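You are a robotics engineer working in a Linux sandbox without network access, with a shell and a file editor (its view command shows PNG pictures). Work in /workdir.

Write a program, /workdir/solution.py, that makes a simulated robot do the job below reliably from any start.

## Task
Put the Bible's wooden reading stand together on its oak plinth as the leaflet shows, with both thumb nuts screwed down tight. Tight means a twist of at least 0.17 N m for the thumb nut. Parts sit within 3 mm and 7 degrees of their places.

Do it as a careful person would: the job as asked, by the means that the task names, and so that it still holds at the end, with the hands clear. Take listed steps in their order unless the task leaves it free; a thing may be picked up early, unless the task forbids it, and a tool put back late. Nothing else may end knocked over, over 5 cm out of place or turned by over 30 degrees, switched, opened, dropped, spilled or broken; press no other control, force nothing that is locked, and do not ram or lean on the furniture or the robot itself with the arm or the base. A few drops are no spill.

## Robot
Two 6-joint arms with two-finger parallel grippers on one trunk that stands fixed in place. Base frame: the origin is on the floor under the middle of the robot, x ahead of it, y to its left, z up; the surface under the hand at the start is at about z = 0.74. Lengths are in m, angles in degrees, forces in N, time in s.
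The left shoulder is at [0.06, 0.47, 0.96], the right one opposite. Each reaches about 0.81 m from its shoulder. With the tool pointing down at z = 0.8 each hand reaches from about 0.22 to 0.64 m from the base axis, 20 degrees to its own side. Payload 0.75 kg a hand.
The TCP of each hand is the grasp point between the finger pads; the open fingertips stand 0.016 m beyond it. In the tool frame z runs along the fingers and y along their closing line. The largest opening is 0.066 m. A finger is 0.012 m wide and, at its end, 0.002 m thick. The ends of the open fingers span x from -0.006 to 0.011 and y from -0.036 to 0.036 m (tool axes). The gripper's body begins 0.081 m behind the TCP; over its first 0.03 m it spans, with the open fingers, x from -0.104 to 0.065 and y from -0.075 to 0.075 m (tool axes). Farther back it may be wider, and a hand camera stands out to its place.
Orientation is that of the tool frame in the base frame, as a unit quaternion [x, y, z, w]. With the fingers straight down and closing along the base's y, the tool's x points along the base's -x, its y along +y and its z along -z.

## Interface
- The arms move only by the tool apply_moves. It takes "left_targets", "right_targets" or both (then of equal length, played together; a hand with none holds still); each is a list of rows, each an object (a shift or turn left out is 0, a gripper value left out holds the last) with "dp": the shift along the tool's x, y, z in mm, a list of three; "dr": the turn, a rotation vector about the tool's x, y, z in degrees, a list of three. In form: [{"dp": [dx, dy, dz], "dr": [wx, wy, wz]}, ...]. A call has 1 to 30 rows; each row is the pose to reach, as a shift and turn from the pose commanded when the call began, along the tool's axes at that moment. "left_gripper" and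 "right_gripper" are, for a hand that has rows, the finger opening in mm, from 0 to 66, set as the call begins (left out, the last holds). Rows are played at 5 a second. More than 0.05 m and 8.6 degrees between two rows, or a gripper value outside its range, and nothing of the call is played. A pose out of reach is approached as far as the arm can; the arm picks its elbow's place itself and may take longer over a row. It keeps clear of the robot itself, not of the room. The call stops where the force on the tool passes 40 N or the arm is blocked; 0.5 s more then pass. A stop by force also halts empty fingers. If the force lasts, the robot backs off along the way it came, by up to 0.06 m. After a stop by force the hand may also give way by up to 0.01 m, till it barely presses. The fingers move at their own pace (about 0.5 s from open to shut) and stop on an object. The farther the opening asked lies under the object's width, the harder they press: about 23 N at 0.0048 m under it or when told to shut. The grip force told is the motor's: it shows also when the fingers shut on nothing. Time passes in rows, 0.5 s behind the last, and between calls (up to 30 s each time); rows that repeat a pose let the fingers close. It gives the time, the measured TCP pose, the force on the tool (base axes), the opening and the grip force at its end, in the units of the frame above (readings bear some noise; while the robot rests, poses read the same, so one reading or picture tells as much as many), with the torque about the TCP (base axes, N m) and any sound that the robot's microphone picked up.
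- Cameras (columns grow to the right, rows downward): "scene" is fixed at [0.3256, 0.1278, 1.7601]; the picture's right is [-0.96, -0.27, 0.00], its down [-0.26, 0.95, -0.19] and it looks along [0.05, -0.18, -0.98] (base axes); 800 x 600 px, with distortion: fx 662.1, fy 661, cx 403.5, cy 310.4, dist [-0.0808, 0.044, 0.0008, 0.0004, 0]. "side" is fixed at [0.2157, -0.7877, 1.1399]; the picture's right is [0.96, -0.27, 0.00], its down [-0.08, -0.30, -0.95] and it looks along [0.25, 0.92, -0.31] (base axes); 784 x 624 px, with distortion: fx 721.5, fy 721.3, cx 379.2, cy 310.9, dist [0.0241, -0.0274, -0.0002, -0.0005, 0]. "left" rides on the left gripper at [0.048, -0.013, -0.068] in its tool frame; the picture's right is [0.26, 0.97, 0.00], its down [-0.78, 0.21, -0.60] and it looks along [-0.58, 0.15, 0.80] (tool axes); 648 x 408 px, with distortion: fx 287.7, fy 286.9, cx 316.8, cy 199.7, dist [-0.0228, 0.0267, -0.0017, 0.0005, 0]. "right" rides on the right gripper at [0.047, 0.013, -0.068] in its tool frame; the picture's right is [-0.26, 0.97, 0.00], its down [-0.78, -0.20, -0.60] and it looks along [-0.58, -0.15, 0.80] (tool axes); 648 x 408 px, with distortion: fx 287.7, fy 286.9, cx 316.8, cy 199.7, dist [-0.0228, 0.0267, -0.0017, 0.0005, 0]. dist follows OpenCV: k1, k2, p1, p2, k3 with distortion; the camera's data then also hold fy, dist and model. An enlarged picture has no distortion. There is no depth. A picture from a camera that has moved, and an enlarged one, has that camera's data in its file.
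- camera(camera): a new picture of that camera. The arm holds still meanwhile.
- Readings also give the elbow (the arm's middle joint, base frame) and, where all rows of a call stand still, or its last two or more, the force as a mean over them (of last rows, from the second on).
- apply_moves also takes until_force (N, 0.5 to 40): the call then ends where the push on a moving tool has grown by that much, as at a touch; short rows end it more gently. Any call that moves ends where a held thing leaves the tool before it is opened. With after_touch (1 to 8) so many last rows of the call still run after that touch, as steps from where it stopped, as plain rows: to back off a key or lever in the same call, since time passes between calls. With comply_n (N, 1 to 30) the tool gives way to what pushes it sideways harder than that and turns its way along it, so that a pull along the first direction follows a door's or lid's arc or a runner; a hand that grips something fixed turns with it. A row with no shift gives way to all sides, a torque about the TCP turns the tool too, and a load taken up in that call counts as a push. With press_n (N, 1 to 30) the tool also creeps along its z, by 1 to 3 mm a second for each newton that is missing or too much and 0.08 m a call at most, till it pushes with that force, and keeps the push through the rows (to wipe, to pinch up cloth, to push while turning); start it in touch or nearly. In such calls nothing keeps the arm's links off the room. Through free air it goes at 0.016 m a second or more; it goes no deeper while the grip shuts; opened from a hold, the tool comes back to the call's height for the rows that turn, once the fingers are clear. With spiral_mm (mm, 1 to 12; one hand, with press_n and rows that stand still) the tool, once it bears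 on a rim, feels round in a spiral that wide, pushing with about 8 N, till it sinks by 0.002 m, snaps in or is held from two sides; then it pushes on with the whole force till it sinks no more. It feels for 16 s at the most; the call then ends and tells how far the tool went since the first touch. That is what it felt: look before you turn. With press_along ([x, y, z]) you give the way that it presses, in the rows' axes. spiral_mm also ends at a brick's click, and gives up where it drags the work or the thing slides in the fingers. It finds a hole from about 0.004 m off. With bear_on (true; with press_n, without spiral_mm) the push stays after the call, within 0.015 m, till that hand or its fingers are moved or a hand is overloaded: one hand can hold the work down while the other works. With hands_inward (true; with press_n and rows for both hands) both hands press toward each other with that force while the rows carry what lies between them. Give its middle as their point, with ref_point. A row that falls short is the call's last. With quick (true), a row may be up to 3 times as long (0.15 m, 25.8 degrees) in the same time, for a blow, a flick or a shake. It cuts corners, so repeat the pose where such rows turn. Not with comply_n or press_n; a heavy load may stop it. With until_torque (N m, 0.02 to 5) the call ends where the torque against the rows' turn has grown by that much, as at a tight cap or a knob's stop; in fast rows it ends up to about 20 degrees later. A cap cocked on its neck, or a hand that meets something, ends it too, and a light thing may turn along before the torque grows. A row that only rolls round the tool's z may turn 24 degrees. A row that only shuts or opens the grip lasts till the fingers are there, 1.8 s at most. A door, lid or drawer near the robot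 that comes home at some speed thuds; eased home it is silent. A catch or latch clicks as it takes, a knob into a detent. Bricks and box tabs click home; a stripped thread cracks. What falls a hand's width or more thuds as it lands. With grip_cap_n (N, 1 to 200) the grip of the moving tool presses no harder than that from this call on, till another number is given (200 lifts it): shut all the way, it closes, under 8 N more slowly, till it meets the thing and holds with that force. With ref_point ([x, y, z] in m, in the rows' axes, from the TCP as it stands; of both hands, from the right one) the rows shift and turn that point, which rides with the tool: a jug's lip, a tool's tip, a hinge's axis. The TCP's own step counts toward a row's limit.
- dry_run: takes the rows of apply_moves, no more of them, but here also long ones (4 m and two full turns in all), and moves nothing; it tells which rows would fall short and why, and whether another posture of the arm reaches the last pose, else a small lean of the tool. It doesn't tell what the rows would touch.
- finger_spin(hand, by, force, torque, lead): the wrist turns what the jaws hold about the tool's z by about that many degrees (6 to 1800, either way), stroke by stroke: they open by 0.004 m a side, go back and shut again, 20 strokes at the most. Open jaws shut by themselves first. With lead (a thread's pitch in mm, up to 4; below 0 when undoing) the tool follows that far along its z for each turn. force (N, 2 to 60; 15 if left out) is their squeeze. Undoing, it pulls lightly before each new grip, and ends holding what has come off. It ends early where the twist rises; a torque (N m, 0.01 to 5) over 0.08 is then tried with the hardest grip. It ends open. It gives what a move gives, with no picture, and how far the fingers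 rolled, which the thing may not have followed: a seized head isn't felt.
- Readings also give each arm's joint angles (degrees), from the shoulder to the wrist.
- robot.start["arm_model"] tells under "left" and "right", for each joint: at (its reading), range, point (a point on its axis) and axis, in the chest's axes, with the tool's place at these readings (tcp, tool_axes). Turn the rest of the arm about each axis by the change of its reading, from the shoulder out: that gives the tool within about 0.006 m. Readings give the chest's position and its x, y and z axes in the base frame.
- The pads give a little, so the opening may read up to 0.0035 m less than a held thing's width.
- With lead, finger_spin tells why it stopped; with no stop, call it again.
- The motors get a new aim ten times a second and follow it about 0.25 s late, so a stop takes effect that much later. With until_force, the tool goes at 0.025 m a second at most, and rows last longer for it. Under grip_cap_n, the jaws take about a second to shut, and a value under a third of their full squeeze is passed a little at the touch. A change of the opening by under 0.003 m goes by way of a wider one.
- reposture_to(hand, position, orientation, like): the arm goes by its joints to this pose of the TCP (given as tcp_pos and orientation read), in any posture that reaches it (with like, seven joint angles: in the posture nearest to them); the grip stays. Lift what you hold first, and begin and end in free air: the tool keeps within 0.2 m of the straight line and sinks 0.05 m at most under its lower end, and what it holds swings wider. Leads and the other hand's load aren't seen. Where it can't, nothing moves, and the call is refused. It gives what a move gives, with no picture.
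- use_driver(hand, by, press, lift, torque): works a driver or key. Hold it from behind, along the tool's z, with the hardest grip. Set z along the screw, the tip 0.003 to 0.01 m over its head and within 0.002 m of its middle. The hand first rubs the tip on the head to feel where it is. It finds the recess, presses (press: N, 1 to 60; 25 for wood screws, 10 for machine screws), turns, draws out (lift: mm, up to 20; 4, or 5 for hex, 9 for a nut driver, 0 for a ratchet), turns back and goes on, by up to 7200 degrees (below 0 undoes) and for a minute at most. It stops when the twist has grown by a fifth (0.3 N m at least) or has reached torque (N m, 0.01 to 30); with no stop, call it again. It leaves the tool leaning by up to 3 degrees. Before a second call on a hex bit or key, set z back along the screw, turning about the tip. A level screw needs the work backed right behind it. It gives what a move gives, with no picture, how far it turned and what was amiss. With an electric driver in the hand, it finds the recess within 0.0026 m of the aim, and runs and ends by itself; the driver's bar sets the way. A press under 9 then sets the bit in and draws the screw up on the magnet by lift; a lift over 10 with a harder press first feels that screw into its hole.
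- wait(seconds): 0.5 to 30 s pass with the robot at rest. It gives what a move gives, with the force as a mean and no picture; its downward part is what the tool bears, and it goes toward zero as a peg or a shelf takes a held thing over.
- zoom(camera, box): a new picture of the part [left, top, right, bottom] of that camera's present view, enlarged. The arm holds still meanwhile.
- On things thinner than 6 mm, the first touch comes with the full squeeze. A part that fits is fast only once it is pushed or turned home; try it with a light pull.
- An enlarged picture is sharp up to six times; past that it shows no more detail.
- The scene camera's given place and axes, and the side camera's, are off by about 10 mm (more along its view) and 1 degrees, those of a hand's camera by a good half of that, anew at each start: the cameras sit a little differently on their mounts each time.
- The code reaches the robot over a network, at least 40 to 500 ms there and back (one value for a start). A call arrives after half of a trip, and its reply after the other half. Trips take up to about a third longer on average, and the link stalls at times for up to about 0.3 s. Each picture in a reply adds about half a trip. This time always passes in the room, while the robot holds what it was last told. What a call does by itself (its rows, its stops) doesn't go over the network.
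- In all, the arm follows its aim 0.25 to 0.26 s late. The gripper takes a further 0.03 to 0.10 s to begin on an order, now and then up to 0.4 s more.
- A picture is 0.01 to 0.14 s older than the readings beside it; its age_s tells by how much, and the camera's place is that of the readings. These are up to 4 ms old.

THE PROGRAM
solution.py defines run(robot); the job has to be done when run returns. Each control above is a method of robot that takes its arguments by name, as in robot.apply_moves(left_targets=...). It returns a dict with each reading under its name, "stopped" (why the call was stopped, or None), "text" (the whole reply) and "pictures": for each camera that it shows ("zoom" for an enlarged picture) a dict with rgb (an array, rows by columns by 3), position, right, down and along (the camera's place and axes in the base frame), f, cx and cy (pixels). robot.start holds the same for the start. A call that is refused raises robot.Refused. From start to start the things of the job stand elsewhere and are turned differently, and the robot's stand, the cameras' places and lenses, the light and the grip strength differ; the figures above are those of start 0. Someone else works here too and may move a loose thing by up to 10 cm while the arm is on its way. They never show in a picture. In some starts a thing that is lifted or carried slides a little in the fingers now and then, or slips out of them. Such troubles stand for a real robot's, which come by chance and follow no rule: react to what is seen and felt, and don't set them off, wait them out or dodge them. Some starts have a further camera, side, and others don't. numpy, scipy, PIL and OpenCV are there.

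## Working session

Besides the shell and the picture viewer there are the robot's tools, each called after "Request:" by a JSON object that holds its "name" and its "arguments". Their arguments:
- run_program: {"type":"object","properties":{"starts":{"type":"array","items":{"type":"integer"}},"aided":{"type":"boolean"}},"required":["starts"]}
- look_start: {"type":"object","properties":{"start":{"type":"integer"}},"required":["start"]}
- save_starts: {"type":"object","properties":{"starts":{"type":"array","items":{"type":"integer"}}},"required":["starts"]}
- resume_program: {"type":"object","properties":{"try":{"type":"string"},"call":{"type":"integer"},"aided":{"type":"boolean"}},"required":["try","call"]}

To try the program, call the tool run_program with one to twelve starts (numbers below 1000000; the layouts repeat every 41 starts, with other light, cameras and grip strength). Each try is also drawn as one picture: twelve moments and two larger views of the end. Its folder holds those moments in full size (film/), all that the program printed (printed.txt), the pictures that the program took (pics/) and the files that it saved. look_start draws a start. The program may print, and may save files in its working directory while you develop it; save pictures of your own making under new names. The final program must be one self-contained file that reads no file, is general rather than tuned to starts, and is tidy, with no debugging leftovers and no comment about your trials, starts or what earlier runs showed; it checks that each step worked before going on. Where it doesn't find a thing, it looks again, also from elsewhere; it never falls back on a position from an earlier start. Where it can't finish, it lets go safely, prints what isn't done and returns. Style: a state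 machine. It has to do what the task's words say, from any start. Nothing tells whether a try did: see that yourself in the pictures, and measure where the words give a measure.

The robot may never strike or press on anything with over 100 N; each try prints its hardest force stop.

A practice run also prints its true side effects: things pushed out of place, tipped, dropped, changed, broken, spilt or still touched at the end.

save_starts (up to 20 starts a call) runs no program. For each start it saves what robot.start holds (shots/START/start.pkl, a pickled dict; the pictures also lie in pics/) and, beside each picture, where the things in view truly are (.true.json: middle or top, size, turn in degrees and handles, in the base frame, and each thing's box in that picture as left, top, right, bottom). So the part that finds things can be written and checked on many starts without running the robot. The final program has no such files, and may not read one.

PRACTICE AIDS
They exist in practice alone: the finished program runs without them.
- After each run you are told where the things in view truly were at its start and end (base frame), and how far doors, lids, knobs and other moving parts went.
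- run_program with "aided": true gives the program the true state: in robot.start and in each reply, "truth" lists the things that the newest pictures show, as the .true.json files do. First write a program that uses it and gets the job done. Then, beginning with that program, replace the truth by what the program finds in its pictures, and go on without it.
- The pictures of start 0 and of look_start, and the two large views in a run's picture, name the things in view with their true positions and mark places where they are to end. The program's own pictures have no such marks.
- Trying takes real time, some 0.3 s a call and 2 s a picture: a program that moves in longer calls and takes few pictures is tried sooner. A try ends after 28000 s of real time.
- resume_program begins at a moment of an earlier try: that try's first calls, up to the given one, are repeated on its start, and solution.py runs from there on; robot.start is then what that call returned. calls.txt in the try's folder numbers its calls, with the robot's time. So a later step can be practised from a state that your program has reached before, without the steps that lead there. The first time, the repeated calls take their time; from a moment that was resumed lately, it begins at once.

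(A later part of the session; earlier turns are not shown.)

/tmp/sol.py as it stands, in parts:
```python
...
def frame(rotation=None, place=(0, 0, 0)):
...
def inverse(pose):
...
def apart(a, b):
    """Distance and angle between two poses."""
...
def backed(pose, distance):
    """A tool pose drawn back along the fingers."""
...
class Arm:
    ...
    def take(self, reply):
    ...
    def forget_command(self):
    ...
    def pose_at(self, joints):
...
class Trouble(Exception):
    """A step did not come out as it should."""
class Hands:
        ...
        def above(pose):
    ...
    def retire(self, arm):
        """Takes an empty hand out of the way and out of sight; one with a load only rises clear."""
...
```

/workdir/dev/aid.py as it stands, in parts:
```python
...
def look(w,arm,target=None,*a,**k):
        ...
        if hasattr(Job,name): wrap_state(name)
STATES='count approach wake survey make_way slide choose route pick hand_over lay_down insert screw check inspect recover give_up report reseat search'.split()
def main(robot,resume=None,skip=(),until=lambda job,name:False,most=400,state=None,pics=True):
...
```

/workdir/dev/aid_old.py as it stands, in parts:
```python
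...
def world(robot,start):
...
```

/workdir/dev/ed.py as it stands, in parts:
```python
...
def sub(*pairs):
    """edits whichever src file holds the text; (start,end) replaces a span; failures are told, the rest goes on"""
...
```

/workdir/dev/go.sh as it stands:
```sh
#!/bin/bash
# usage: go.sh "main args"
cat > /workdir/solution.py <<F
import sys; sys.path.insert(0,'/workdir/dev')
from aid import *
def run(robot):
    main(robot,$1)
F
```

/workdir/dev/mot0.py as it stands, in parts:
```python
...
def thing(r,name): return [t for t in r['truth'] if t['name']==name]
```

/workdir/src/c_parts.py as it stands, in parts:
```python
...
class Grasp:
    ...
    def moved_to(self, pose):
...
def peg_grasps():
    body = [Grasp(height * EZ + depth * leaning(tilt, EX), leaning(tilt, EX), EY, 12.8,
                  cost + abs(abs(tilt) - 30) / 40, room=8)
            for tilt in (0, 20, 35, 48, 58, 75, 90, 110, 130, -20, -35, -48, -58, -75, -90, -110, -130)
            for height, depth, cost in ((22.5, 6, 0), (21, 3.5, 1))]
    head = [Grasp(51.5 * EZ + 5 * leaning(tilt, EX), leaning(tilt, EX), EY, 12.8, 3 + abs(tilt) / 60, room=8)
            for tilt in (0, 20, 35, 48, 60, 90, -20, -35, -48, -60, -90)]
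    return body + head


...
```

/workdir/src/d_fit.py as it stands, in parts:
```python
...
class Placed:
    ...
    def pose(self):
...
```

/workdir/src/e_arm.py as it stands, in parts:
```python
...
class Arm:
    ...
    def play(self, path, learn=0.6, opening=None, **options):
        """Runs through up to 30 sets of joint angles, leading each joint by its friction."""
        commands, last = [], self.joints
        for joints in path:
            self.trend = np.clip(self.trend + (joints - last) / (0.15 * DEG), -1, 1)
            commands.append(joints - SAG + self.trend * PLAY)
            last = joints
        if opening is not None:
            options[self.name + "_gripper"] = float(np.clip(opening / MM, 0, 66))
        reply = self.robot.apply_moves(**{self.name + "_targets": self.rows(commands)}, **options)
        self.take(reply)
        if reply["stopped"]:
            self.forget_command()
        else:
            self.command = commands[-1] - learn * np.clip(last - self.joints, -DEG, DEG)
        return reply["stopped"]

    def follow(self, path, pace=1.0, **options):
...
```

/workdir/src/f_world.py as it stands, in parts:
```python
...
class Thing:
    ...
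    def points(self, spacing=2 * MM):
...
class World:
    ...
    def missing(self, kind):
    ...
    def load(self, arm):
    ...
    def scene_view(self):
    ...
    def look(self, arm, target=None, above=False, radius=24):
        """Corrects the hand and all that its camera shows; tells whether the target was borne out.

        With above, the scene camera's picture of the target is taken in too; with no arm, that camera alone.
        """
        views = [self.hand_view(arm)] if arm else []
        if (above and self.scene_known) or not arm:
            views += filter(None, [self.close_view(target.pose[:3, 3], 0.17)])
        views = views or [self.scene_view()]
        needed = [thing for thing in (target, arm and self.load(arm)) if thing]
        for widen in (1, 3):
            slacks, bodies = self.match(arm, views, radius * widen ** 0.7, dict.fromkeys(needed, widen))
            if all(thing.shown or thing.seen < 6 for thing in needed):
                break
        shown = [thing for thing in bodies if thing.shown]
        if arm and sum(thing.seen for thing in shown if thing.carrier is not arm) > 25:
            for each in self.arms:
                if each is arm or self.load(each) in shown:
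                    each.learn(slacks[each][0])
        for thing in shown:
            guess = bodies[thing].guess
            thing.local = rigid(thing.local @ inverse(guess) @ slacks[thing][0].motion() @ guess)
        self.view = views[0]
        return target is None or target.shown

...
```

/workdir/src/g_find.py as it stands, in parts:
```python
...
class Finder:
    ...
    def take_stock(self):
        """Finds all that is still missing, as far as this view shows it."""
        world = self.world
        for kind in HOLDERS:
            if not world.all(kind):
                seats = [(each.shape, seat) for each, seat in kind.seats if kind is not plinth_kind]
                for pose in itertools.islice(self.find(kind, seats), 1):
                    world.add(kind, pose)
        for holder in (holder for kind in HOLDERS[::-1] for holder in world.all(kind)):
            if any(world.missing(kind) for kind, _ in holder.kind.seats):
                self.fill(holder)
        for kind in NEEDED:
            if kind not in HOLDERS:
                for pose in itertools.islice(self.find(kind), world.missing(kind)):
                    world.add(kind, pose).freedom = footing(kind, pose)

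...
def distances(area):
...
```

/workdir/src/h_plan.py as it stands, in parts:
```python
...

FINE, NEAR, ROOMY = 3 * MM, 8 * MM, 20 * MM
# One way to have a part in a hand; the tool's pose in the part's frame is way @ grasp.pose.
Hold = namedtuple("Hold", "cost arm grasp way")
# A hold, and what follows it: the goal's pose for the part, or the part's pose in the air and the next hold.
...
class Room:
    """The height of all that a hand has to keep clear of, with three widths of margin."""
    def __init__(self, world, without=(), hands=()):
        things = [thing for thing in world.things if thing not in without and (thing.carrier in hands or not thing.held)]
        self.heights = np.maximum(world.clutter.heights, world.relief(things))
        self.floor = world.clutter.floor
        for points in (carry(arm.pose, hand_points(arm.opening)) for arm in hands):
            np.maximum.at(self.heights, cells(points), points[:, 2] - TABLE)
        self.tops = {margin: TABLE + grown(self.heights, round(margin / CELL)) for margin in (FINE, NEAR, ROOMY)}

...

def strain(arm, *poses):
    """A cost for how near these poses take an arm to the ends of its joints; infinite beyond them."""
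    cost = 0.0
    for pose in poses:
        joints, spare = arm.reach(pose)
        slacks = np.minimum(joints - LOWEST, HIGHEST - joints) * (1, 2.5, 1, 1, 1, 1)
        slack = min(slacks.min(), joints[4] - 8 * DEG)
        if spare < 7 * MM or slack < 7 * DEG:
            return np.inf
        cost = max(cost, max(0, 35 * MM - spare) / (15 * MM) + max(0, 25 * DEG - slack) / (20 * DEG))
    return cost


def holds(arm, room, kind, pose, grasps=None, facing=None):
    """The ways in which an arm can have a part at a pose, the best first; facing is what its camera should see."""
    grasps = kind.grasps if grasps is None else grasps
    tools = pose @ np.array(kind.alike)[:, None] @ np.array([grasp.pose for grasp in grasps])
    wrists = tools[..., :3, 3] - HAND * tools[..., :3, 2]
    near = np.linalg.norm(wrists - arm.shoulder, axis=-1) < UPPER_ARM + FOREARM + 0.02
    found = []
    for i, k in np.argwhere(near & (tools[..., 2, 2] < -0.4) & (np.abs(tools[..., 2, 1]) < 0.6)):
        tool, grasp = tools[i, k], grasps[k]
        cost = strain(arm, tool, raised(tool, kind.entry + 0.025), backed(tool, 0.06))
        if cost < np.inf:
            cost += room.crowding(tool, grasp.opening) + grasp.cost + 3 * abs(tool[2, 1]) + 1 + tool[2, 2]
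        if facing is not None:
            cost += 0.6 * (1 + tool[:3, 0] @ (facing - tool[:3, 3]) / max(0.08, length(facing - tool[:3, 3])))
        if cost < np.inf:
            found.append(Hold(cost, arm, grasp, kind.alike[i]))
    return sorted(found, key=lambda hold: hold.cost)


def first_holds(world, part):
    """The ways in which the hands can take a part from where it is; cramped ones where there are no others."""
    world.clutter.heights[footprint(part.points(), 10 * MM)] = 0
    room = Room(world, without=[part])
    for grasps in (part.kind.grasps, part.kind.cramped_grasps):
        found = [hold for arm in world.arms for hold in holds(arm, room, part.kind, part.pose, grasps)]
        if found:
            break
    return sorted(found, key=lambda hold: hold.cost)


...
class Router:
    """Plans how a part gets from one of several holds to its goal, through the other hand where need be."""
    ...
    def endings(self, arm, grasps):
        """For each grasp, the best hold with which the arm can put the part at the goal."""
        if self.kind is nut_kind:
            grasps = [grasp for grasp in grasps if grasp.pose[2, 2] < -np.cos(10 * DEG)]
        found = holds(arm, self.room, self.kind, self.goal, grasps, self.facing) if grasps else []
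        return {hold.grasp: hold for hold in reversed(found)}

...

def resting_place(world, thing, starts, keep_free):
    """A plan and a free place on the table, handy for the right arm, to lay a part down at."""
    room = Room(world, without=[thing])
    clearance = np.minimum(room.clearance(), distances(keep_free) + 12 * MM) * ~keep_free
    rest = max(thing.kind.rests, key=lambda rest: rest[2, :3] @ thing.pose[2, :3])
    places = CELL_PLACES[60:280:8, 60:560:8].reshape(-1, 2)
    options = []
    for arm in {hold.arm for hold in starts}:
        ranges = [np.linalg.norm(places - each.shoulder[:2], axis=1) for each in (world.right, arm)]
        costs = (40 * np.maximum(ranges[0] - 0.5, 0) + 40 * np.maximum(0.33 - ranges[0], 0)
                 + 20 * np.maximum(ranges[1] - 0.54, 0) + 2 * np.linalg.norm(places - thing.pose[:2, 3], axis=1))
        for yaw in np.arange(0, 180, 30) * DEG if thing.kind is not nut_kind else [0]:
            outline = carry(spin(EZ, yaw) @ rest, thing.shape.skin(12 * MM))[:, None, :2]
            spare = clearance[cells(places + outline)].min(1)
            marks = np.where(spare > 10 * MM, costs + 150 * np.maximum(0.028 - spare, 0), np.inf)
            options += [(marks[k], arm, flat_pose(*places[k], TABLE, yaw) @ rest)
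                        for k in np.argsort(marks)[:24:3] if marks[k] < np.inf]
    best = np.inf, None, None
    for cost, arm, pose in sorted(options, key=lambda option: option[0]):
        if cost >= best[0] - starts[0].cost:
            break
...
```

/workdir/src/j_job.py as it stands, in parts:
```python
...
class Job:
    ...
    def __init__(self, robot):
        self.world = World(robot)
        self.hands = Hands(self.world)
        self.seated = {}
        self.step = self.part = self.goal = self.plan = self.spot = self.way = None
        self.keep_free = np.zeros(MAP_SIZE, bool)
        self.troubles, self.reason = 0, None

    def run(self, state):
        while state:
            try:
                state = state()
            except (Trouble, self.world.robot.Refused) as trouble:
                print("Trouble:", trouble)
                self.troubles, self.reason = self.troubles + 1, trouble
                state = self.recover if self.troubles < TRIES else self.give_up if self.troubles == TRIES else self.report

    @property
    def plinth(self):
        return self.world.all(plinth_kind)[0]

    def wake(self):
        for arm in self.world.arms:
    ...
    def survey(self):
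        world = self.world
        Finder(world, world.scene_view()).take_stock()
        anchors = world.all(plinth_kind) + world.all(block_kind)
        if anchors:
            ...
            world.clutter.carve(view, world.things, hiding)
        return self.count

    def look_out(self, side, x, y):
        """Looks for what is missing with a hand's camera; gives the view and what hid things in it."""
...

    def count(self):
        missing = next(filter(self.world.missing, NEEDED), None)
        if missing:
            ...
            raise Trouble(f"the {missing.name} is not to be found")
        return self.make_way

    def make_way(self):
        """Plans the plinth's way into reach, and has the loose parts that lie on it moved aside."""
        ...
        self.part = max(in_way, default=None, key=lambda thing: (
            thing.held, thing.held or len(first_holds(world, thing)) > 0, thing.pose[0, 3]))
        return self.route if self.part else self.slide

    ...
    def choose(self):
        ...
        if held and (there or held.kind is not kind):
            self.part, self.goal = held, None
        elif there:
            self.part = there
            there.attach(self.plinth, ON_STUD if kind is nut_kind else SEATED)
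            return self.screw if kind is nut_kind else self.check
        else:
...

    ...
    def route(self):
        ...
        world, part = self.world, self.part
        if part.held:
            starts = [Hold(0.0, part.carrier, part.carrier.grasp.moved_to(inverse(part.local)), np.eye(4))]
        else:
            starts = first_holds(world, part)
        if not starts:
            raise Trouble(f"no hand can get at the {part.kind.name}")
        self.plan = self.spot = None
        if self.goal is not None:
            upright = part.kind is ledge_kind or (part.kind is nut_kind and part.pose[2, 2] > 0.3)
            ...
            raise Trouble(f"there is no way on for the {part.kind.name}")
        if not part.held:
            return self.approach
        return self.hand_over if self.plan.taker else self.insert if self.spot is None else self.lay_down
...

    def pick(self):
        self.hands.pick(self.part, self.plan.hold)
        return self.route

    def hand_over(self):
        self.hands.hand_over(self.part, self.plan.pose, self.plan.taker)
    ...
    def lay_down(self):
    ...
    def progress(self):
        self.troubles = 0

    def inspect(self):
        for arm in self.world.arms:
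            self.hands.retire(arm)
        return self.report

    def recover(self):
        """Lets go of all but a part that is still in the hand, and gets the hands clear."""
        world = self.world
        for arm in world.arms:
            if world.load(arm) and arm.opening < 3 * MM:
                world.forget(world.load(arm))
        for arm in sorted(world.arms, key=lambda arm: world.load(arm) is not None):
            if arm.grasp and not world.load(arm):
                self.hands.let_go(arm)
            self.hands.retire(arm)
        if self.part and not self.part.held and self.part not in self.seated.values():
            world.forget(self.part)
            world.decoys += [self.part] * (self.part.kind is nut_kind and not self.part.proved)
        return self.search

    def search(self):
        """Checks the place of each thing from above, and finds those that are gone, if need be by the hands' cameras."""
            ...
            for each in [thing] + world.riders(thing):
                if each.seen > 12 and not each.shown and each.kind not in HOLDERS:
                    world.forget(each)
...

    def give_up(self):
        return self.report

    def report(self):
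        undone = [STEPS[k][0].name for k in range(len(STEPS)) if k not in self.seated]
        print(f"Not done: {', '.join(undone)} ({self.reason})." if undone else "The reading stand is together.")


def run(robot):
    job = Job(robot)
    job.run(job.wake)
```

```bash
cd /workdir/dev; cat > /tmp/e.py <<'E'
from ed import sub
sub('''        self.floor = world.clutter.floor
''','''        self.heights[CELL_PLACES[..., 0] < STAND_FRONT] = STAND_TOP - TABLE
        self.floor = world.clutter.floor
''',
'''FINE, NEAR, ROOMY = 3 * MM, 8 * MM, 20 * MM
''','''FINE, NEAR, ROOMY = 3 * MM, 8 * MM, 20 * MM
STAND_FRONT, STAND_TOP = 0.17, 0.835  # the robot's own stand
''',
'''        self.take(reply)
        if reply["stopped"]:
            self.forget_command()
        else:
            self.command = commands[-1] - learn * np.clip(last - self.joints, -DEG, DEG)
        return reply["stopped"]
''','''        self.take(reply)
        self.command = commands[-1] - learn * np.clip(last - self.joints, -DEG, DEG)
        short = "out of reach" in reply["text"] and apart(self.pose, self.pose_at(last))[0] > 12 * MM
        if reply["stopped"] or short:
            self.forget_command()
        return reply["stopped"] or (short and "kept short of its aim")
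''',
'def strain(arm, *poses):','def strain(arm, *poses, least=7 * MM):','if spare < 7 * MM or slack','if spare < least or slack',
'''def holds(arm, room, kind, pose, grasps=None, facing=None):
    """The ways in which an arm can have a part at a pose, the best first; facing is what its camera should see."""''',
'''def holds(arm, room, kind, pose, grasps=None, facing=None, least=7 * MM):
    """The ways in which an arm can have a part at a pose, the best first.

    Facing is what its camera should see, and least how much of its length it has to have to spare.
    """''',
'backed(tool, 0.06))\n','backed(tool, 0.06), least=least)\n',
'grasps, self.facing) if grasps','grasps, self.facing, 22 * MM) if grasps',
'cost + abs(abs(tilt) - 30) / 40, room=8)','cost + abs(abs(tilt) - 30) / 40 + (tilt < 0), room=8)',
'3 + abs(tilt) / 60, room=8)','2.5 + abs(tilt) / 60 + (tilt < 0) / 2, room=8)',
('def resting_place','    places = CELL'),'''def resting_place(world, thing, starts, keep_free):
    """A plan and a free place on the table to lay a part down at; at worst it is set down as it is."""
    rest = max(thing.kind.rests, key=lambda rest: rest[2, :3] @ thing.pose[2, :3])
    as_it_is = frame(thing.pose[:3, :3], EZ * (thing.pose[2, 3] - thing.points()[:, 2].min()))
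    plan, spot = free_spot(world, thing, rest, starts, keep_free)
    return (plan, spot) if plan or not thing.held else free_spot(world, thing, as_it_is, starts, keep_free)


def free_spot(world, thing, rest, starts, keep_free):
    """A plan and a place, handy for the right arm, at which a part can rest in this way."""
    room = Room(world, without=[thing])
    clearance = np.minimum(room.clearance(), distances(keep_free) + 12 * MM) * ~keep_free
''',
('    def count(self):','    def make_way'),'',
'''        return self.count

    def look_out''','''        return self.make_way

    def look_out''',
'''        return self.count

    def give_up''','''        return self.make_way

    def give_up''',
'''    def plinth(self):
''','''    def plinth(self):
        if self.world.missing(plinth_kind):
            raise Trouble("the plinth is not to be found")
''',
'''            self.part, self.goal = held, None
''','''            self.part, self.goal = held, None
        elif not parts:
            self.world.decoys.clear()
            raise Trouble(f"the {kind.name} is not to be found")
''',
('        self.plan = self.spot = None\n        if self.goal','        if not part.held:\n            return self.approach'),'''        plan = spot = None
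        if self.goal is not None:
            upright = part.kind is ledge_kind or (part.kind is nut_kind and part.pose[2, 2] > 0.3)
            plan = Router(world, part, self.plinth.pose @ self.goal).plan(starts, 0 if upright else 2)
        if not plan and part.held and self.plan and self.plan.hold.grasp is part.carrier.grasp:
            plan, spot = self.plan, self.spot
        if not plan:
            plan, spot = resting_place(world, part, starts, self.keep_free)
        if not plan:
            raise Trouble(f"there is no way on for the {part.kind.name}")
        self.plan, self.spot = plan, spot
''',
'''    def pick(self):
''','''    def pick(self):
        self.picks += 1
        if self.picks > 3 * TRIES:
            raise Trouble(f"the {self.part.kind.name} gets no nearer to its place")
''',
'self.troubles, self.reason = 0, None','self.troubles, self.picks, self.reason = 0, 0, None',
'''        self.troubles = 0

''','''        self.troubles = self.picks = 0

''',
('    def inspect(self):','    def recover'),'''    def inspect(self):
        """Takes the hands away and looks at the whole stand from above."""
        for arm in self.world.arms:
            self.hands.retire(arm)
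        self.world.scene_view()
        self.world.look(None, self.plinth)
        gone = next(filter(self.is_gone, self.seated.values()), None)
        if gone and self.inspections < 3:
            self.inspections += 1
            raise Trouble(f"the {gone.kind.name} has left its place")
        self.seated = {k: part for k, part in self.seated.items() if not self.is_gone(part)}
        return self.report

    def is_gone(self, part):
        """Whether the last look has shown that a part is not where it was."""
        if part not in self.seated.values():
            return part.seen > 12 and not part.shown
        screwed = part.kind in (ledge_kind, nut_kind) and 1 in self.seated
        return not screwed and part.seen > 12 and (part.support < 0.33 or part.colour < 0.25)

''',
'self.troubles, self.picks, self.reason = 0, 0, None','self.troubles = self.picks = self.inspections = 0\n        self.reason = None',
'if each.seen > 12 and not each.shown and each.kind not in HOLDERS:','if self.is_gone(each) and each.kind not in HOLDERS:',
'''        world = self.world
        for arm in world.arms:
            if world.load(arm) and arm.opening''','''        world, self.plan = self.world, None
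        for arm in world.arms:
            if world.load(arm) and arm.opening''',
'''    def give_up(self):
        return self.report
''','''    def give_up(self):
        """Lays down what is still held, and takes the hands away."""
        self.recover()
        for arm in self.world.arms:
            part = self.world.load(arm)
            if part:
                plan, spot = resting_place(self.world, part, first_holds(self.world, part), np.zeros(MAP_SIZE, bool))
                if plan:
                    self.hands.lay_down(part, spot @ plan.pose)
        return self.withdraw

    def withdraw(self):
        for arm in self.world.arms:
            self.hands.retire(arm)
        return self.report
''',
'''                state = self.recover if self.troubles < TRIES else self.give_up if self.troubles == TRIES else self.report''',
'''                state = [*[self.recover] * TRIES, self.give_up, self.withdraw, self.report][self.troubles]''',
('        if part.held:\n            starts = [Hold','        if not starts:'),'        starts = first_holds(world, part)\n',
'''    """The ways in which the hands can take a part from where it is; cramped ones where there are no others."""
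''','''    """The hold that a part is in, or those in which it can be taken; cramped ones where there are no others."""
    if part.held:
        return [Hold(0.0, part.carrier, part.carrier.grasp.moved_to(inverse(part.local)), np.eye(4))]
''',
'thing.held, thing.held or len(first_holds','thing.held, len(first_holds',
'''        self.view = views[0]
''','''        self.view = views[0]
''')
E
PYTHONPATH=. python3 /tmp/e.py; sed -i "s/STATES='count approach/STATES='withdraw approach/" aid.py; cd ..; (python3 dev/t13.py $(seq 0 19) > /tmp/a.txt & python3 dev/t13.py $(seq 20 39) > /tmp/b.txt; wait); cat /tmp/a.txt /tmp/b.txt | sed 's/   nut r\[[^]]*\]/nut/; s/ledge:r nut:r nut:r/ok/; s/side:lr side:lr/ss/' | cut -c1-200
```

```text
0 8s    ledge r[-3 0 10 t0 c0.0] lay[ 0.39 -0.43] SLIDE[ 0.41 -0.22] ok ss rail:lr rail:r rail:r peg:l peg:lr
1 9s    ledge r[-3 0 10 t0 c0.0] lay[ 0.44 -0.48] SLIDE[ 0.45 -0.28] ledge:r nut:r nut:l_ nut:r ss rail:lr rail:lr rail:r peg:lr peg:lr
2 12s ledge:r_ nut lay[ 0.39 -0.43] SLIDE[ 0.43 -0.24] ok ss rail:r rail:lr rail:lr peg:l peg:lr
3 12s ledge:r_ rail:r_ nut:r_ nut lay[ 0.33 -0.06] SLIDE[ 0.42 -0.23] ok ss rail:r rail:r rail:r peg:l peg:lr
4 13s ledge:r_ nut lay[ 0.33 -0.14] SLIDE[ 0.46 -0.3 ] ok side:lr side:rlr rail:lr rail:r rail:r peg:lr peg:lr
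5 19s ledge:r_ rail:r_ nut:r_ nut lay[ 0.44 -0.54] SLIDE[ 0.38 -0.2 ] ok ss rail:r rail:lr rail:lr peg:lr peg:lr
6 9s ledge:r_ nut lay[ 0.41 -0.41] SLIDE[ 0.42 -0.23] ok ss rail:lr rail:lr rail:lr peg:l peg:lr
7 12s ledge:r_ nut:r_ nut lay[ 0.34 -0.67] SLIDE[ 0.43 -0.26] ok ss rail:r rail:lr rail:r peg:lr peg:lr
8 14s ledge:r_ nut:r_ nut lay[ 0.42 -0.44] SLIDE[ 0.44 -0.25] ok ss rail:lr rail:lr rail:lr peg:lr peg:lr
9 16s ledge:r_ rail:r_ nut:r_ nut lay[ 0.47 -0.62] SLIDE[ 0.41 -0.27] ok ss rail:r rail:lr rail:lr peg:lr peg:lr
10 11s ledge:r_ nut lay[ 0.26 -0.19] SLIDE[ 0.42 -0.23] ok ss rail:lr rail:lr rail:r peg:l peg:lr
11 50s (make_way: ledge:r_ nut lay[ 0.44 -0.51] (make_way 12s) SLIDE[ 0.45 -0.24] ledge:r nut:l_ nut:r nut:r ss rail:lr rail:lr rail:lr peg:lr peg:lr
12 11s ledge:r_ nut lay[ 0.3  -0.06] SLIDE[ 0.42 -0.22] ok_ nut:r ss rail:lr rail:r rail:lr peg:l peg:lr
13 11s ledge:r_ nut lay[ 0.42 -0.51] SLIDE[ 0.42 -0.24] ok ss rail:lr rail:lr rail:lr peg:l peg:lr
14 15s ledge:r_ nut:r_    rail r[0 0 2 t0 c0.9] lay[ 0.28 -0.22] SLIDE[ 0.43 -0.25] ok side:r side:lr rail:r rail:r rail:r peg:lr peg:lr
15 14s ledge:r_ nut:r_ nut lay[ 0.44 -0.52] SLIDE[ 0.41 -0.22] ok ss rail:r rail:lr rail:lr peg:l peg:lr
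16 11s    ledge r[-3 0 10 t0 c0.0] lay[ 0.39 -0.56] SLIDE[ 0.46 -0.28] ok ss rail:r rail:r rail:r peg:lr peg:lr
17 13s ledge:r_ nut:r_ nut:r_    rail r[0 0 2 t0 c0.5] lay[ 0.46 -0.68] SLIDE[ 0.43 -0.25] ok ss rail:lr rail:lr rail:r peg:lr peg:lr
18 13s ledge:r_ rail:l_ nut lay[ 0.41 -0.48] SLIDE[ 0.4  -0.21] ok ss rail:lr rail:r rail:lr peg:l peg:lr
19 10s ledge:r_ nut lay[ 0.42 -0.41] SLIDE[ 0.41 -0.22] ok ss rail:lr rail:r rail:r peg:l peg:lr
20 10s    ledge r[-3 0 10 t0 c0.0] lay[ 0.39 -0.44] SLIDE[ 0.42 -0.23] ok ss rail:lr rail:lr rail:r peg:l peg:lr
21 9s ledge:r_ nut:r_ rail:r_ nut lay[ 0.34 -0.08] SLIDE[ 0.42 -0.25] ok side:lr side:rl rail:r rail:r rail:lr peg:lr peg:lr
22 9s    ledge r[-3 0 10 t0 c0.0] lay[ 0.39 -0.49] SLIDE[ 0.4  -0.21] ledge:r nut:r nut:l_ nut:r ss rail:lr rail:lr rail:lr peg:l peg:lr
23 14s ledge:r_ nut lay[ 0.41 -0.43] SLIDE[ 0.41 -0.24] ok ss rail:lr rail:r rail:lr peg:lr peg:lr
24 12s ledge:r_ nut lay[ 0.33 -0.04] SLIDE[ 0.42 -0.23] ledge:r nut:r nut:l_ nut:r ss rail:lr rail:lr rail:lr peg:l peg:lr
25 11s ledge:r_ nut:r_ nut lay[ 0.33 -0.04] SLIDE[ 0.42 -0.22] ok side:lr side:r rail:r rail:r rail:lr peg:l peg:lr
26 10s ledge:r_ nut lay[ 0.42 -0.4 ] SLIDE[ 0.4 -0.2] ok ss rail:r rail:r rail:lr peg:l peg:lr
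27 10s ledge:r_ nut lay[ 0.39 -0.54] SLIDE[ 0.44 -0.25] ok ss rail:r rail:lr rail:r peg:lr peg:lr
28 9s ledge:r_ nut lay[ 0.44 -0.46] SLIDE[ 0.36 -0.17] ok side:l side:lr rail:lr rail:lr rail:lr peg:l peg:l
29 15s ledge:r_ nut:r_ nut:r_    rail r[0 0 2 t0 c0.5] lay[ 0.46 -0.62] SLIDE[ 0.41 -0.22] ok ss rail:lr rail:lr rail:r peg:l peg:lr
30 11s ledge:r_ nut:r_ nut lay[ 0.28 -0.22] SLIDE[ 0.43 -0.24] ok ss rail:lr rail:r rail:r peg:lr peg:lr
31 10s ledge:r_ nut lay[ 0.33 -0.04] SLIDE[ 0.42 -0.24] ledge:r nut:r nut:l_ nut:r ss rail:lr rail:lr rail:lr peg:l peg:lr
32 11s ledge:r_ nut lay[ 0.44 -0.48] SLIDE[ 0.39 -0.18] ok ss rail:lr rail:lr rail:lr peg:l peg:lr
33 13s ledge:r_ nut lay[ 0.28 -0.03] SLIDE[ 0.4 -0.2] ok ss rail:lr rail:lr rail:lr peg:l peg:lr
34 12s ledge:r_ nut lay[ 0.41 -0.49] SLIDE[ 0.38 -0.19] ok ss rail:lr rail:lr rail:lr peg:l peg:lr
35 19s rail:r_ ledge:r_    rail r[0 0 2 t0 c0.5] lay[ 0.28 -0.03] SLIDE[ 0.4 -0.2] ledge:r nut:r_ nut:l_ nut:r nut:r_ nut:r_ nut:r_ nut:r_ nut:r_ nut:r_ nut:r_ nut:r_ nut:r_ nut:r_ nut:r_ nut:r_ nut:r
36 13s    ledge r[-3 0 10 t0 c0.0] lay[ 0.39 -0.38] SLIDE[ 0.37 -0.18] ledge:r nut:l_ nut:r nut:r_ nut:r ss rail:lr rail:lr rail:lr peg:l peg:lr
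37 12s    ledge r[-3 0 10 t0 c0.0] lay[ 0.39 -0.44] SLIDE[ 0.42 -0.24] ledge:r nut:r nut:l_ nut:r ss rail:lr rail:lr rail:r peg:l peg:lr
38 13s ledge:r_ nut:r_ nut lay[ 0.49 -0.54] SLIDE[ 0.42 -0.24] ok ss rail:lr rail:lr rail:lr peg:lr peg:lr
39 14s    ledge r[-3 0 10 t0 c0.0] lay[ 0.42 -0.54] SLIDE[ 0.43 -0.26] ledge:r nut:r nut:l_ nut:r ss rail:lr rail:lr rail:lr peg:lr peg:lr
```

```bash
cd /workdir; python3 dev/t13.py 35 | head -16; python3 dev/t13.py 12 | head -8
```

```text
35 15s 
   rail r[101 0 3 t14 c6.2] lay[ 0.49 -0.44]
   ledge r[-3 0 10 t0 c0.0] lay[ 0.39 -0.49]
   rail r[0 0 2 t0 c0.5] lay[ 0.28 -0.03] SLIDE[ 0.4 -0.2]
   ledge r[-3 0 10 t0 c0.0] in 0.6
   nut l[1 0 13 t25 c2.3] lay[ 0.23 -0.01]
   nut l[-3 0 12 t0 c0.0] lay[ 0.33 -0.03]
   nut r[-3 0 12 t0 c0.0] in 0.1
   nut l[1 0 13 t25 c2.3] lay[ 0.23 -0.01]
   nut l[1 0 13 t25 c2.3] lay[ 0.23 -0.01]
   nut l[1 0 13 t25 c2.3] lay[ 0.23 -0.01]
   nut l[1 0 13 t25 c2.3] lay[ 0.23 -0.01]
   nut l[1 0 13 t25 c2.3] lay[ 0.23 -0.01]
   nut l[1 0 13 t25 c2.3] lay[ 0.23 -0.01]
   nut l[1 0 13 t25 c2.3] lay[ 0.23 -0.01]
   nut l[1 0 13 t25 c2.3] lay[ 0.23 -0.01]
12 11s 
   ledge r[-3 0 10 t0 c0.0] lay[ 0.39 -0.43]
   nut r[-3 0 12 t0 c0.0] lay[ 0.3  -0.06] SLIDE[ 0.42 -0.22]
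   ledge r[-3 0 10 t0 c0.0] in 0.6
   nut r[-3 0 12 t0 c0.0] in 0.1
   nut r[-1 0 13 t25 c2.3] lay[ 0.28 -0.22]
   nut r[-3 0 12 t0 c0.0] in 0.1
   side l[0 -15 32 t36 c2.3] >r[0 22 90 t11 c1.9] 1.9 in 0.9
```

```bash
cd /workdir/dev; cat > /tmp/e.py <<'E'
from ed import sub
sub('''        mine = [hold for hold in starts if hold.arm is arm]
''','''        cost += min((hold.cost for hold in holds(world.right, room, thing.kind, pose, plain)), default=6) if plain else 0
        mine = [hold for hold in starts if hold.arm is arm]
''',
'''    best = np.inf, None, None
    for cost, arm, pose''','''    plain = [grasp for grasp in thing.kind.grasps if grasp.cost < 0.8 and thing.kind is not side_kind]
    best = np.inf, None, None
    for cost, arm, pose''',
'places = CELL_PLACES[60:280:8,','places = CELL_PLACES[90:280:8,')
E
PYTHONPATH=. python3 /tmp/e.py; cd ..; python3 dev/t13.py 35 12 3 36 | cut -c1-220; dev/go.sh "until=lambda j,n:n=='search' and j.troubles>3"
```

```text
35 16s rail:r_ ledge:r_    rail r[0 0 2 t0 c0.5] lay[ 0.28 -0.03] SLIDE[ 0.4 -0.2] ledge:r nut:l_ nut:r nut:l_ nut:r side:lr side:lr rail:r rail:r rail:lr peg:l peg:lr
12 12s ledge:r_    nut r[-3 0 12 t0 c0.0] lay[ 0.29 -0.06] SLIDE[ 0.42 -0.22] ledge:r nut:r nut:r_ nut:r side:lr side:lr rail:lr rail:r rail:lr peg:l peg:lr
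3 10s ledge:r_ rail:r_ nut:r_    nut r[-3 0 12 t0 c0.0] lay[ 0.32 -0.06] SLIDE[ 0.42 -0.23] ledge:r nut:r nut:r side:lr side:lr rail:r rail:r rail:r peg:l peg:lr
36 9s    ledge r[-3 0 10 t0 c0.0] lay[ 0.39 -0.38] SLIDE[ 0.37 -0.18] ledge:r nut:l_ nut:r nut:r_ nut:r side:lr side:lr rail:lr rail:lr rail:lr peg:l peg:lr
```

Request:
{"name": "run_program", "arguments": {"starts": [0,2,35,37], "aided": true}}

```text
start 0: the program ran to its end; ended at 1117 s after 691 calls; force stops 0; side effects: none; picture: runs/032_start0/film.png
truly, at the start (base frame, m): oak plinth middle [0.511, -0.111, 0.762], turned -85.0 degrees; notched side middle [0.531, 0.181, 0.816], turned -82.0 degrees; page peg middle [0.493, 0.241, 0.775], turned -82.0 degrees; notched side middle [0.539, 0.121, 0.816], turned -82.0 degrees; page peg middle [0.549, 0.249, 0.775], turned -82.0 degrees; round rail middle [0.294, 0.161, 0.76], turned -101.0 degrees; round rail middle [0.341, 0.152, 0.76], turned -101.0 degrees; round rail middle [0.388, 0.143, 0.76], turned -101.0 degrees; ledge bar middle [0.362, -0.109, 0.747], turned -92.0 degrees; thumb nut middle [0.283, -0.003, 0.747], turned 46.0 degrees; thumb nut middle [0.276, -0.184, 0.747], turned 6.0 degrees; rail cradle middle [0.341, 0.152, 0.75], turned -101.0 degrees; parts block middle [0.529, 0.185, 0.749], turned -82.0 degrees; pillar middle [0.454, 0.359, 0.786], turned -90.0 degrees; wash basin middle [0.377, 0.359, 0.757], turned -90.0 degrees; pillar middle [0.498, 0.359, 0.786], turned -90.0 degrees
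truly, at the end (base frame, m): oak plinth middle [0.387, -0.184, 0.762], turned -92.0 degrees; notched side middle [0.405, -0.27, 0.817], turned -92.0 degrees; page peg middle [0.331, -0.139, 0.79], turned 147.0 degrees; notched side middle [0.411, -0.1, 0.817], turned -92.0 degrees; page peg middle [0.328, -0.224, 0.79], turned 150.0 degrees; round rail middle [0.447, -0.186, 0.863], turned -92.0 degrees; round rail middle [0.413, -0.185, 0.829], turned 88.0 degrees; round rail middle [0.379, -0.183, 0.795], turned -92.0 degrees; ledge bar middle [0.33, -0.182, 0.766], turned 88.0 degrees; thumb nut middle [0.333, -0.08, 0.78], turned -98.0 degrees; thumb nut middle [0.326, -0.284, 0.78], turned 39.0 degrees; bread table middle [0.34, 0.56, 0.758], turned -94.0 degrees; lampstand middle [0.34, 0.49, 0.767], turned -84.0 degrees; basin foot middle [0.34, 0.425, 0.754], turned -90.0 degrees; tabernacle base middle [0.495, 0.587, 0.749], turned -90.0 degrees; bronze altar middle [0.303, 0.359, 0.758], turned -97.0 degrees
#183 screw: Trouble: the thumb nut does not take on its thread
The thumb nut is tight at 0.33 N m.
The thumb nut is tight at 0.27 N m.
#635 insert: Trouble: the right camera does not show the plinth where it should be
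#647 hand_over: Trouble: the left camera does not show the page peg where it should be
The reading stand is together.

start 2: the program ran to its end; ended at 1061 s after 627 calls; force stops 0; side effects: none; picture: runs/032_start2/film.png
truly, at the start (base frame, m): oak plinth middle [0.556, -0.054, 0.762], turned -95.0 degrees; notched side middle [0.599, 0.2, 0.816], turned -91.0 degrees; page peg middle [0.571, 0.265, 0.775], turned -91.0 degrees; notched side middle [0.598, 0.14, 0.816], turned -91.0 degrees; page peg middle [0.627, 0.264, 0.775], turned -91.0 degrees; round rail middle [0.388, 0.183, 0.76], turned -98.0 degrees; round rail middle [0.306, 0.083, 0.748], turned 88.0 degrees; round rail middle [0.507, 0.333, 0.748], turned -174.0 degrees; ledge bar middle [0.415, -0.122, 0.747], turned -92.0 degrees; thumb nut middle [0.357, -0.189, 0.747], turned 66.0 degrees; thumb nut middle [0.329, -0.07, 0.747], turned -114.0 degrees; bread table middle [0.39, 0.61, 0.758], turned -94.0 degrees; lampstand middle [0.39, 0.54, 0.767], turned -84.0 degrees; tabernacle base middle [0.545, 0.637, 0.749], turned -90.0 degrees; basin foot middle [0.39, 0.475, 0.754], turned -90.0 degrees; rail cradle middle [0.436, 0.177, 0.75], turned -98.0 degrees
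truly, at the end (base frame, m): oak plinth middle [0.414, -0.211, 0.762], turned -95.0 degrees; notched side middle [0.428, -0.298, 0.817], turned -94.0 degrees; page peg middle [0.36, -0.164, 0.79], turned 146.0 degrees; notched side middle [0.441, -0.128, 0.817], turned -94.0 degrees; page peg middle [0.354, -0.249, 0.79], turned 26.0 degrees; round rail middle [0.439, -0.213, 0.829], turned 85.0 degrees; round rail middle [0.405, -0.211, 0.795], turned 85.0 degrees; round rail middle [0.473, -0.215, 0.863], turned -95.0 degrees; ledge bar middle [0.357, -0.206, 0.766], turned -95.0 degrees; thumb nut middle [0.364, -0.105, 0.78], turned -81.0 degrees; thumb nut middle [0.348, -0.309, 0.78], turned -104.0 degrees; lampstand middle [0.39, 0.54, 0.767], turned -84.0 degrees; bread table middle [0.39, 0.61, 0.758], turned -94.0 degrees; basin foot middle [0.39, 0.475, 0.754], turned -90.0 degrees; bronze altar middle [0.353, 0.409, 0.758], turned -97.0 degrees; wash basin middle [0.427, 0.409, 0.757], turned -90.0 degrees
The thumb nut is tight at 0.32 N m.
The thumb nut is tight at 0.42 N m.
The reading stand is together.

start 35: the program ran to its end; ended at 762 s after 522 calls; force stops 2, the hardest at 40 N; side effects: st side1 is still touched; picture: runs/032_start35/film.png
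truly, at the start (base frame, m): oak plinth middle [0.565, -0.06, 0.762], turned -90.0 degrees; notched side middle [0.591, 0.19, 0.816], turned -90.0 degrees; page peg middle [0.562, 0.255, 0.775], turned -90.0 degrees; notched side middle [0.591, 0.13, 0.816], turned -90.0 degrees; page peg middle [0.618, 0.255, 0.775], turned -90.0 degrees; round rail middle [0.337, 0.269, 0.748], turned 72.0 degrees; round rail middle [0.455, -0.092, 0.748], turned -90.0 degrees; round rail middle [0.365, -0.094, 0.748], turned 82.0 degrees; ledge bar middle [0.425, -0.06, 0.747], turned -88.0 degrees; thumb nut middle [0.367, 0.095, 0.747], turned 98.0 degrees; thumb nut middle [0.301, 0.12, 0.747], turned 172.0 degrees; rail cradle middle [0.42, 0.195, 0.75], turned -90.0 degrees; bronze altar middle [0.353, 0.409, 0.758], turned -97.0 degrees; wash basin middle [0.427, 0.409, 0.757], turned -90.0 degrees; basin rest middle [0.427, 0.409, 0.747], turned -90.0 degrees; pillar middle [0.504, 0.409, 0.786], turned -90.0 degrees
truly, at the end (base frame, m): oak plinth middle [0.417, -0.231, 0.762], turned -87.0 degrees; notched side middle [0.591, 0.191, 0.816], turned -90.0 degrees; page peg middle [0.562, 0.256, 0.775], turned -90.0 degrees; notched side middle [0.429, -0.146, 0.88], turned -88.0 degrees; page peg middle [0.618, 0.256, 0.775], turned -90.0 degrees; round rail middle [0.337, 0.269, 0.748], turned 72.0 degrees; round rail middle [0.455, -0.438, 0.748], turned 31.0 degrees; round rail middle [0.437, -0.577, 0.748], turned 31.0 degrees; ledge bar middle [0.36, -0.233, 0.766], turned 93.0 degrees; thumb nut middle [0.355, -0.132, 0.78], turned 84.0 degrees; thumb nut middle [0.364, -0.336, 0.78], turned 124.0 degrees; lampstand middle [0.39, 0.54, 0.767], turned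 -84.0 degrees; bread table middle [0.39, 0.61, 0.758], turned -94.0 degrees; tin lid middle [0.615, -0.34, 0.749], turned 90.0 degrees; basin foot middle [0.39, 0.475, 0.754], turned -90.0 degrees; bronze altar middle [0.353, 0.409, 0.758], turned -97.0 degrees
The thumb nut is tight at 0.40 N m.
#272 route: Trouble: no hand can get at the thumb nut
#340 screw: Trouble: row 1 steps farther than a row can; nothing moved
The thumb nut is tight at 0.33 N m.
#448 pick: Trouble: the right camera does not show the notched side where it should be
#470 insert: Trouble: the right arm was stopped in row 3 (right hand): the force on the tool passed its limit at 40 N (the readings are from after the stop); the commanded pose is now the measured one
#493 insert: Trouble: the right camera does not show the plinth where it should be
#520 insert: Trouble: the right camera does not show the plinth where it should be
HALT == #522 762s/757s search si

start 37: the program ran to its end; ended at 1201 s after 742 calls; force stops 1, the hardest at 40 N; side effects: none; picture: runs/032_start37/film.png
truly, at the start (base frame, m): oak plinth middle [0.504, -0.172, 0.762], turned -92.0 degrees; notched side middle [0.578, 0.078, 0.816], turned -90.0 degrees; page peg middle [0.549, 0.143, 0.775], turned -90.0 degrees; notched side middle [0.578, 0.018, 0.816], turned -90.0 degrees; page peg middle [0.605, 0.143, 0.775], turned -90.0 degrees; round rail middle [0.281, 0.107, 0.748], turned -88.0 degrees; round rail middle [0.381, 0.176, 0.76], turned -108.0 degrees; round rail middle [0.427, 0.162, 0.76], turned -108.0 degrees; ledge bar middle [0.355, -0.163, 0.747], turned -103.0 degrees; thumb nut middle [0.272, -0.116, 0.747], turned -44.0 degrees; thumb nut middle [0.242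, 0.143, 0.747], turned 105.0 degrees; rail cradle middle [0.381, 0.176, 0.75], turned -108.0 degrees; bronze altar middle [0.303, 0.359, 0.758], turned -97.0 degrees; wash basin middle [0.377, 0.359, 0.757], turned -90.0 degrees; pillar middle [0.454, 0.359, 0.786], turned -90.0 degrees; basin rest middle [0.377, 0.359, 0.747], turned -90.0 degrees
truly, at the end (base frame, m): oak plinth middle [0.429, -0.234, 0.762], turned -96.0 degrees; notched side middle [0.458, -0.151, 0.817], turned -96.0 degrees; page peg middle [0.375, -0.187, 0.79], turned 160.0 degrees; notched side middle [0.441, -0.32, 0.817], turned -96.0 degrees; page peg middle [0.366, -0.27, 0.79], turned -4.0 degrees; round rail middle [0.42, -0.234, 0.795], turned -96.0 degrees; round rail middle [0.488, -0.239, 0.863], turned 84.0 degrees; round rail middle [0.454, -0.236, 0.829], turned 84.0 degrees; ledge bar middle [0.37, -0.228, 0.766], turned 84.0 degrees; thumb nut middle [0.381, -0.127, 0.78], turned -134.0 degrees; thumb nut middle [0.361, -0.329, 0.78], turned -74.0 degrees; bread table middle [0.34, 0.56, 0.758], turned -94.0 degrees; lampstand middle [0.34, 0.49, 0.767], turned -84.0 degrees; basin foot middle [0.34, 0.425, 0.754], turned -90.0 degrees; tabernacle base middle [0.495, 0.587, 0.749], turned -90.0 degrees; wash basin middle [0.377, 0.359, 0.757], turned -90.0 degrees
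The thumb nut is tight at 0.36 N m.
The thumb nut is tight at 0.31 N m.
#514 check: Trouble: the round rail does not sit in its place
#526 approach: Trouble: the left camera does not show the round rail where it should be
#581 check: Trouble: the round rail does not sit in its place
#593 pick: Trouble: the left camera does not show the round rail where it should be
#650 check: Trouble: the round rail does not sit in its place
#686 check: Trouble: the page peg does not sit in its place
The reading stand is together.
```

```bash
cd /workdir; ls; wc -l src/*.py; cat dev/go.sh; cat solution.py | head -30; ls runs | tail -8
```

```text
dev
dump.py
pics
runs
shots
solution.py
src
start0
   106 src/a_geom.py
   116 src/b_shape.py
   258 src/c_parts.py
   308 src/d_fit.py
   205 src/e_arm.py
   209 src/f_world.py
   227 src/g_find.py
   276 src/h_plan.py
   243 src/i_moves.py
   283 src/j_job.py
  2231 total
#!/bin/bash
# usage: go.sh "main args"
cat > /workdir/solution.py <<F
import sys; sys.path.insert(0,'/workdir/dev')
from aid import *
def run(robot):
    main(robot,$1)
F
import sys; sys.path.insert(0,'/workdir/dev')
from aid import *
def run(robot):
    main(robot,until=lambda j,n:n=='search' and j.troubles>3)
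029_start0
029_start2
030_start0
031_start0
032_start0
032_start2
032_start35
032_start37
```

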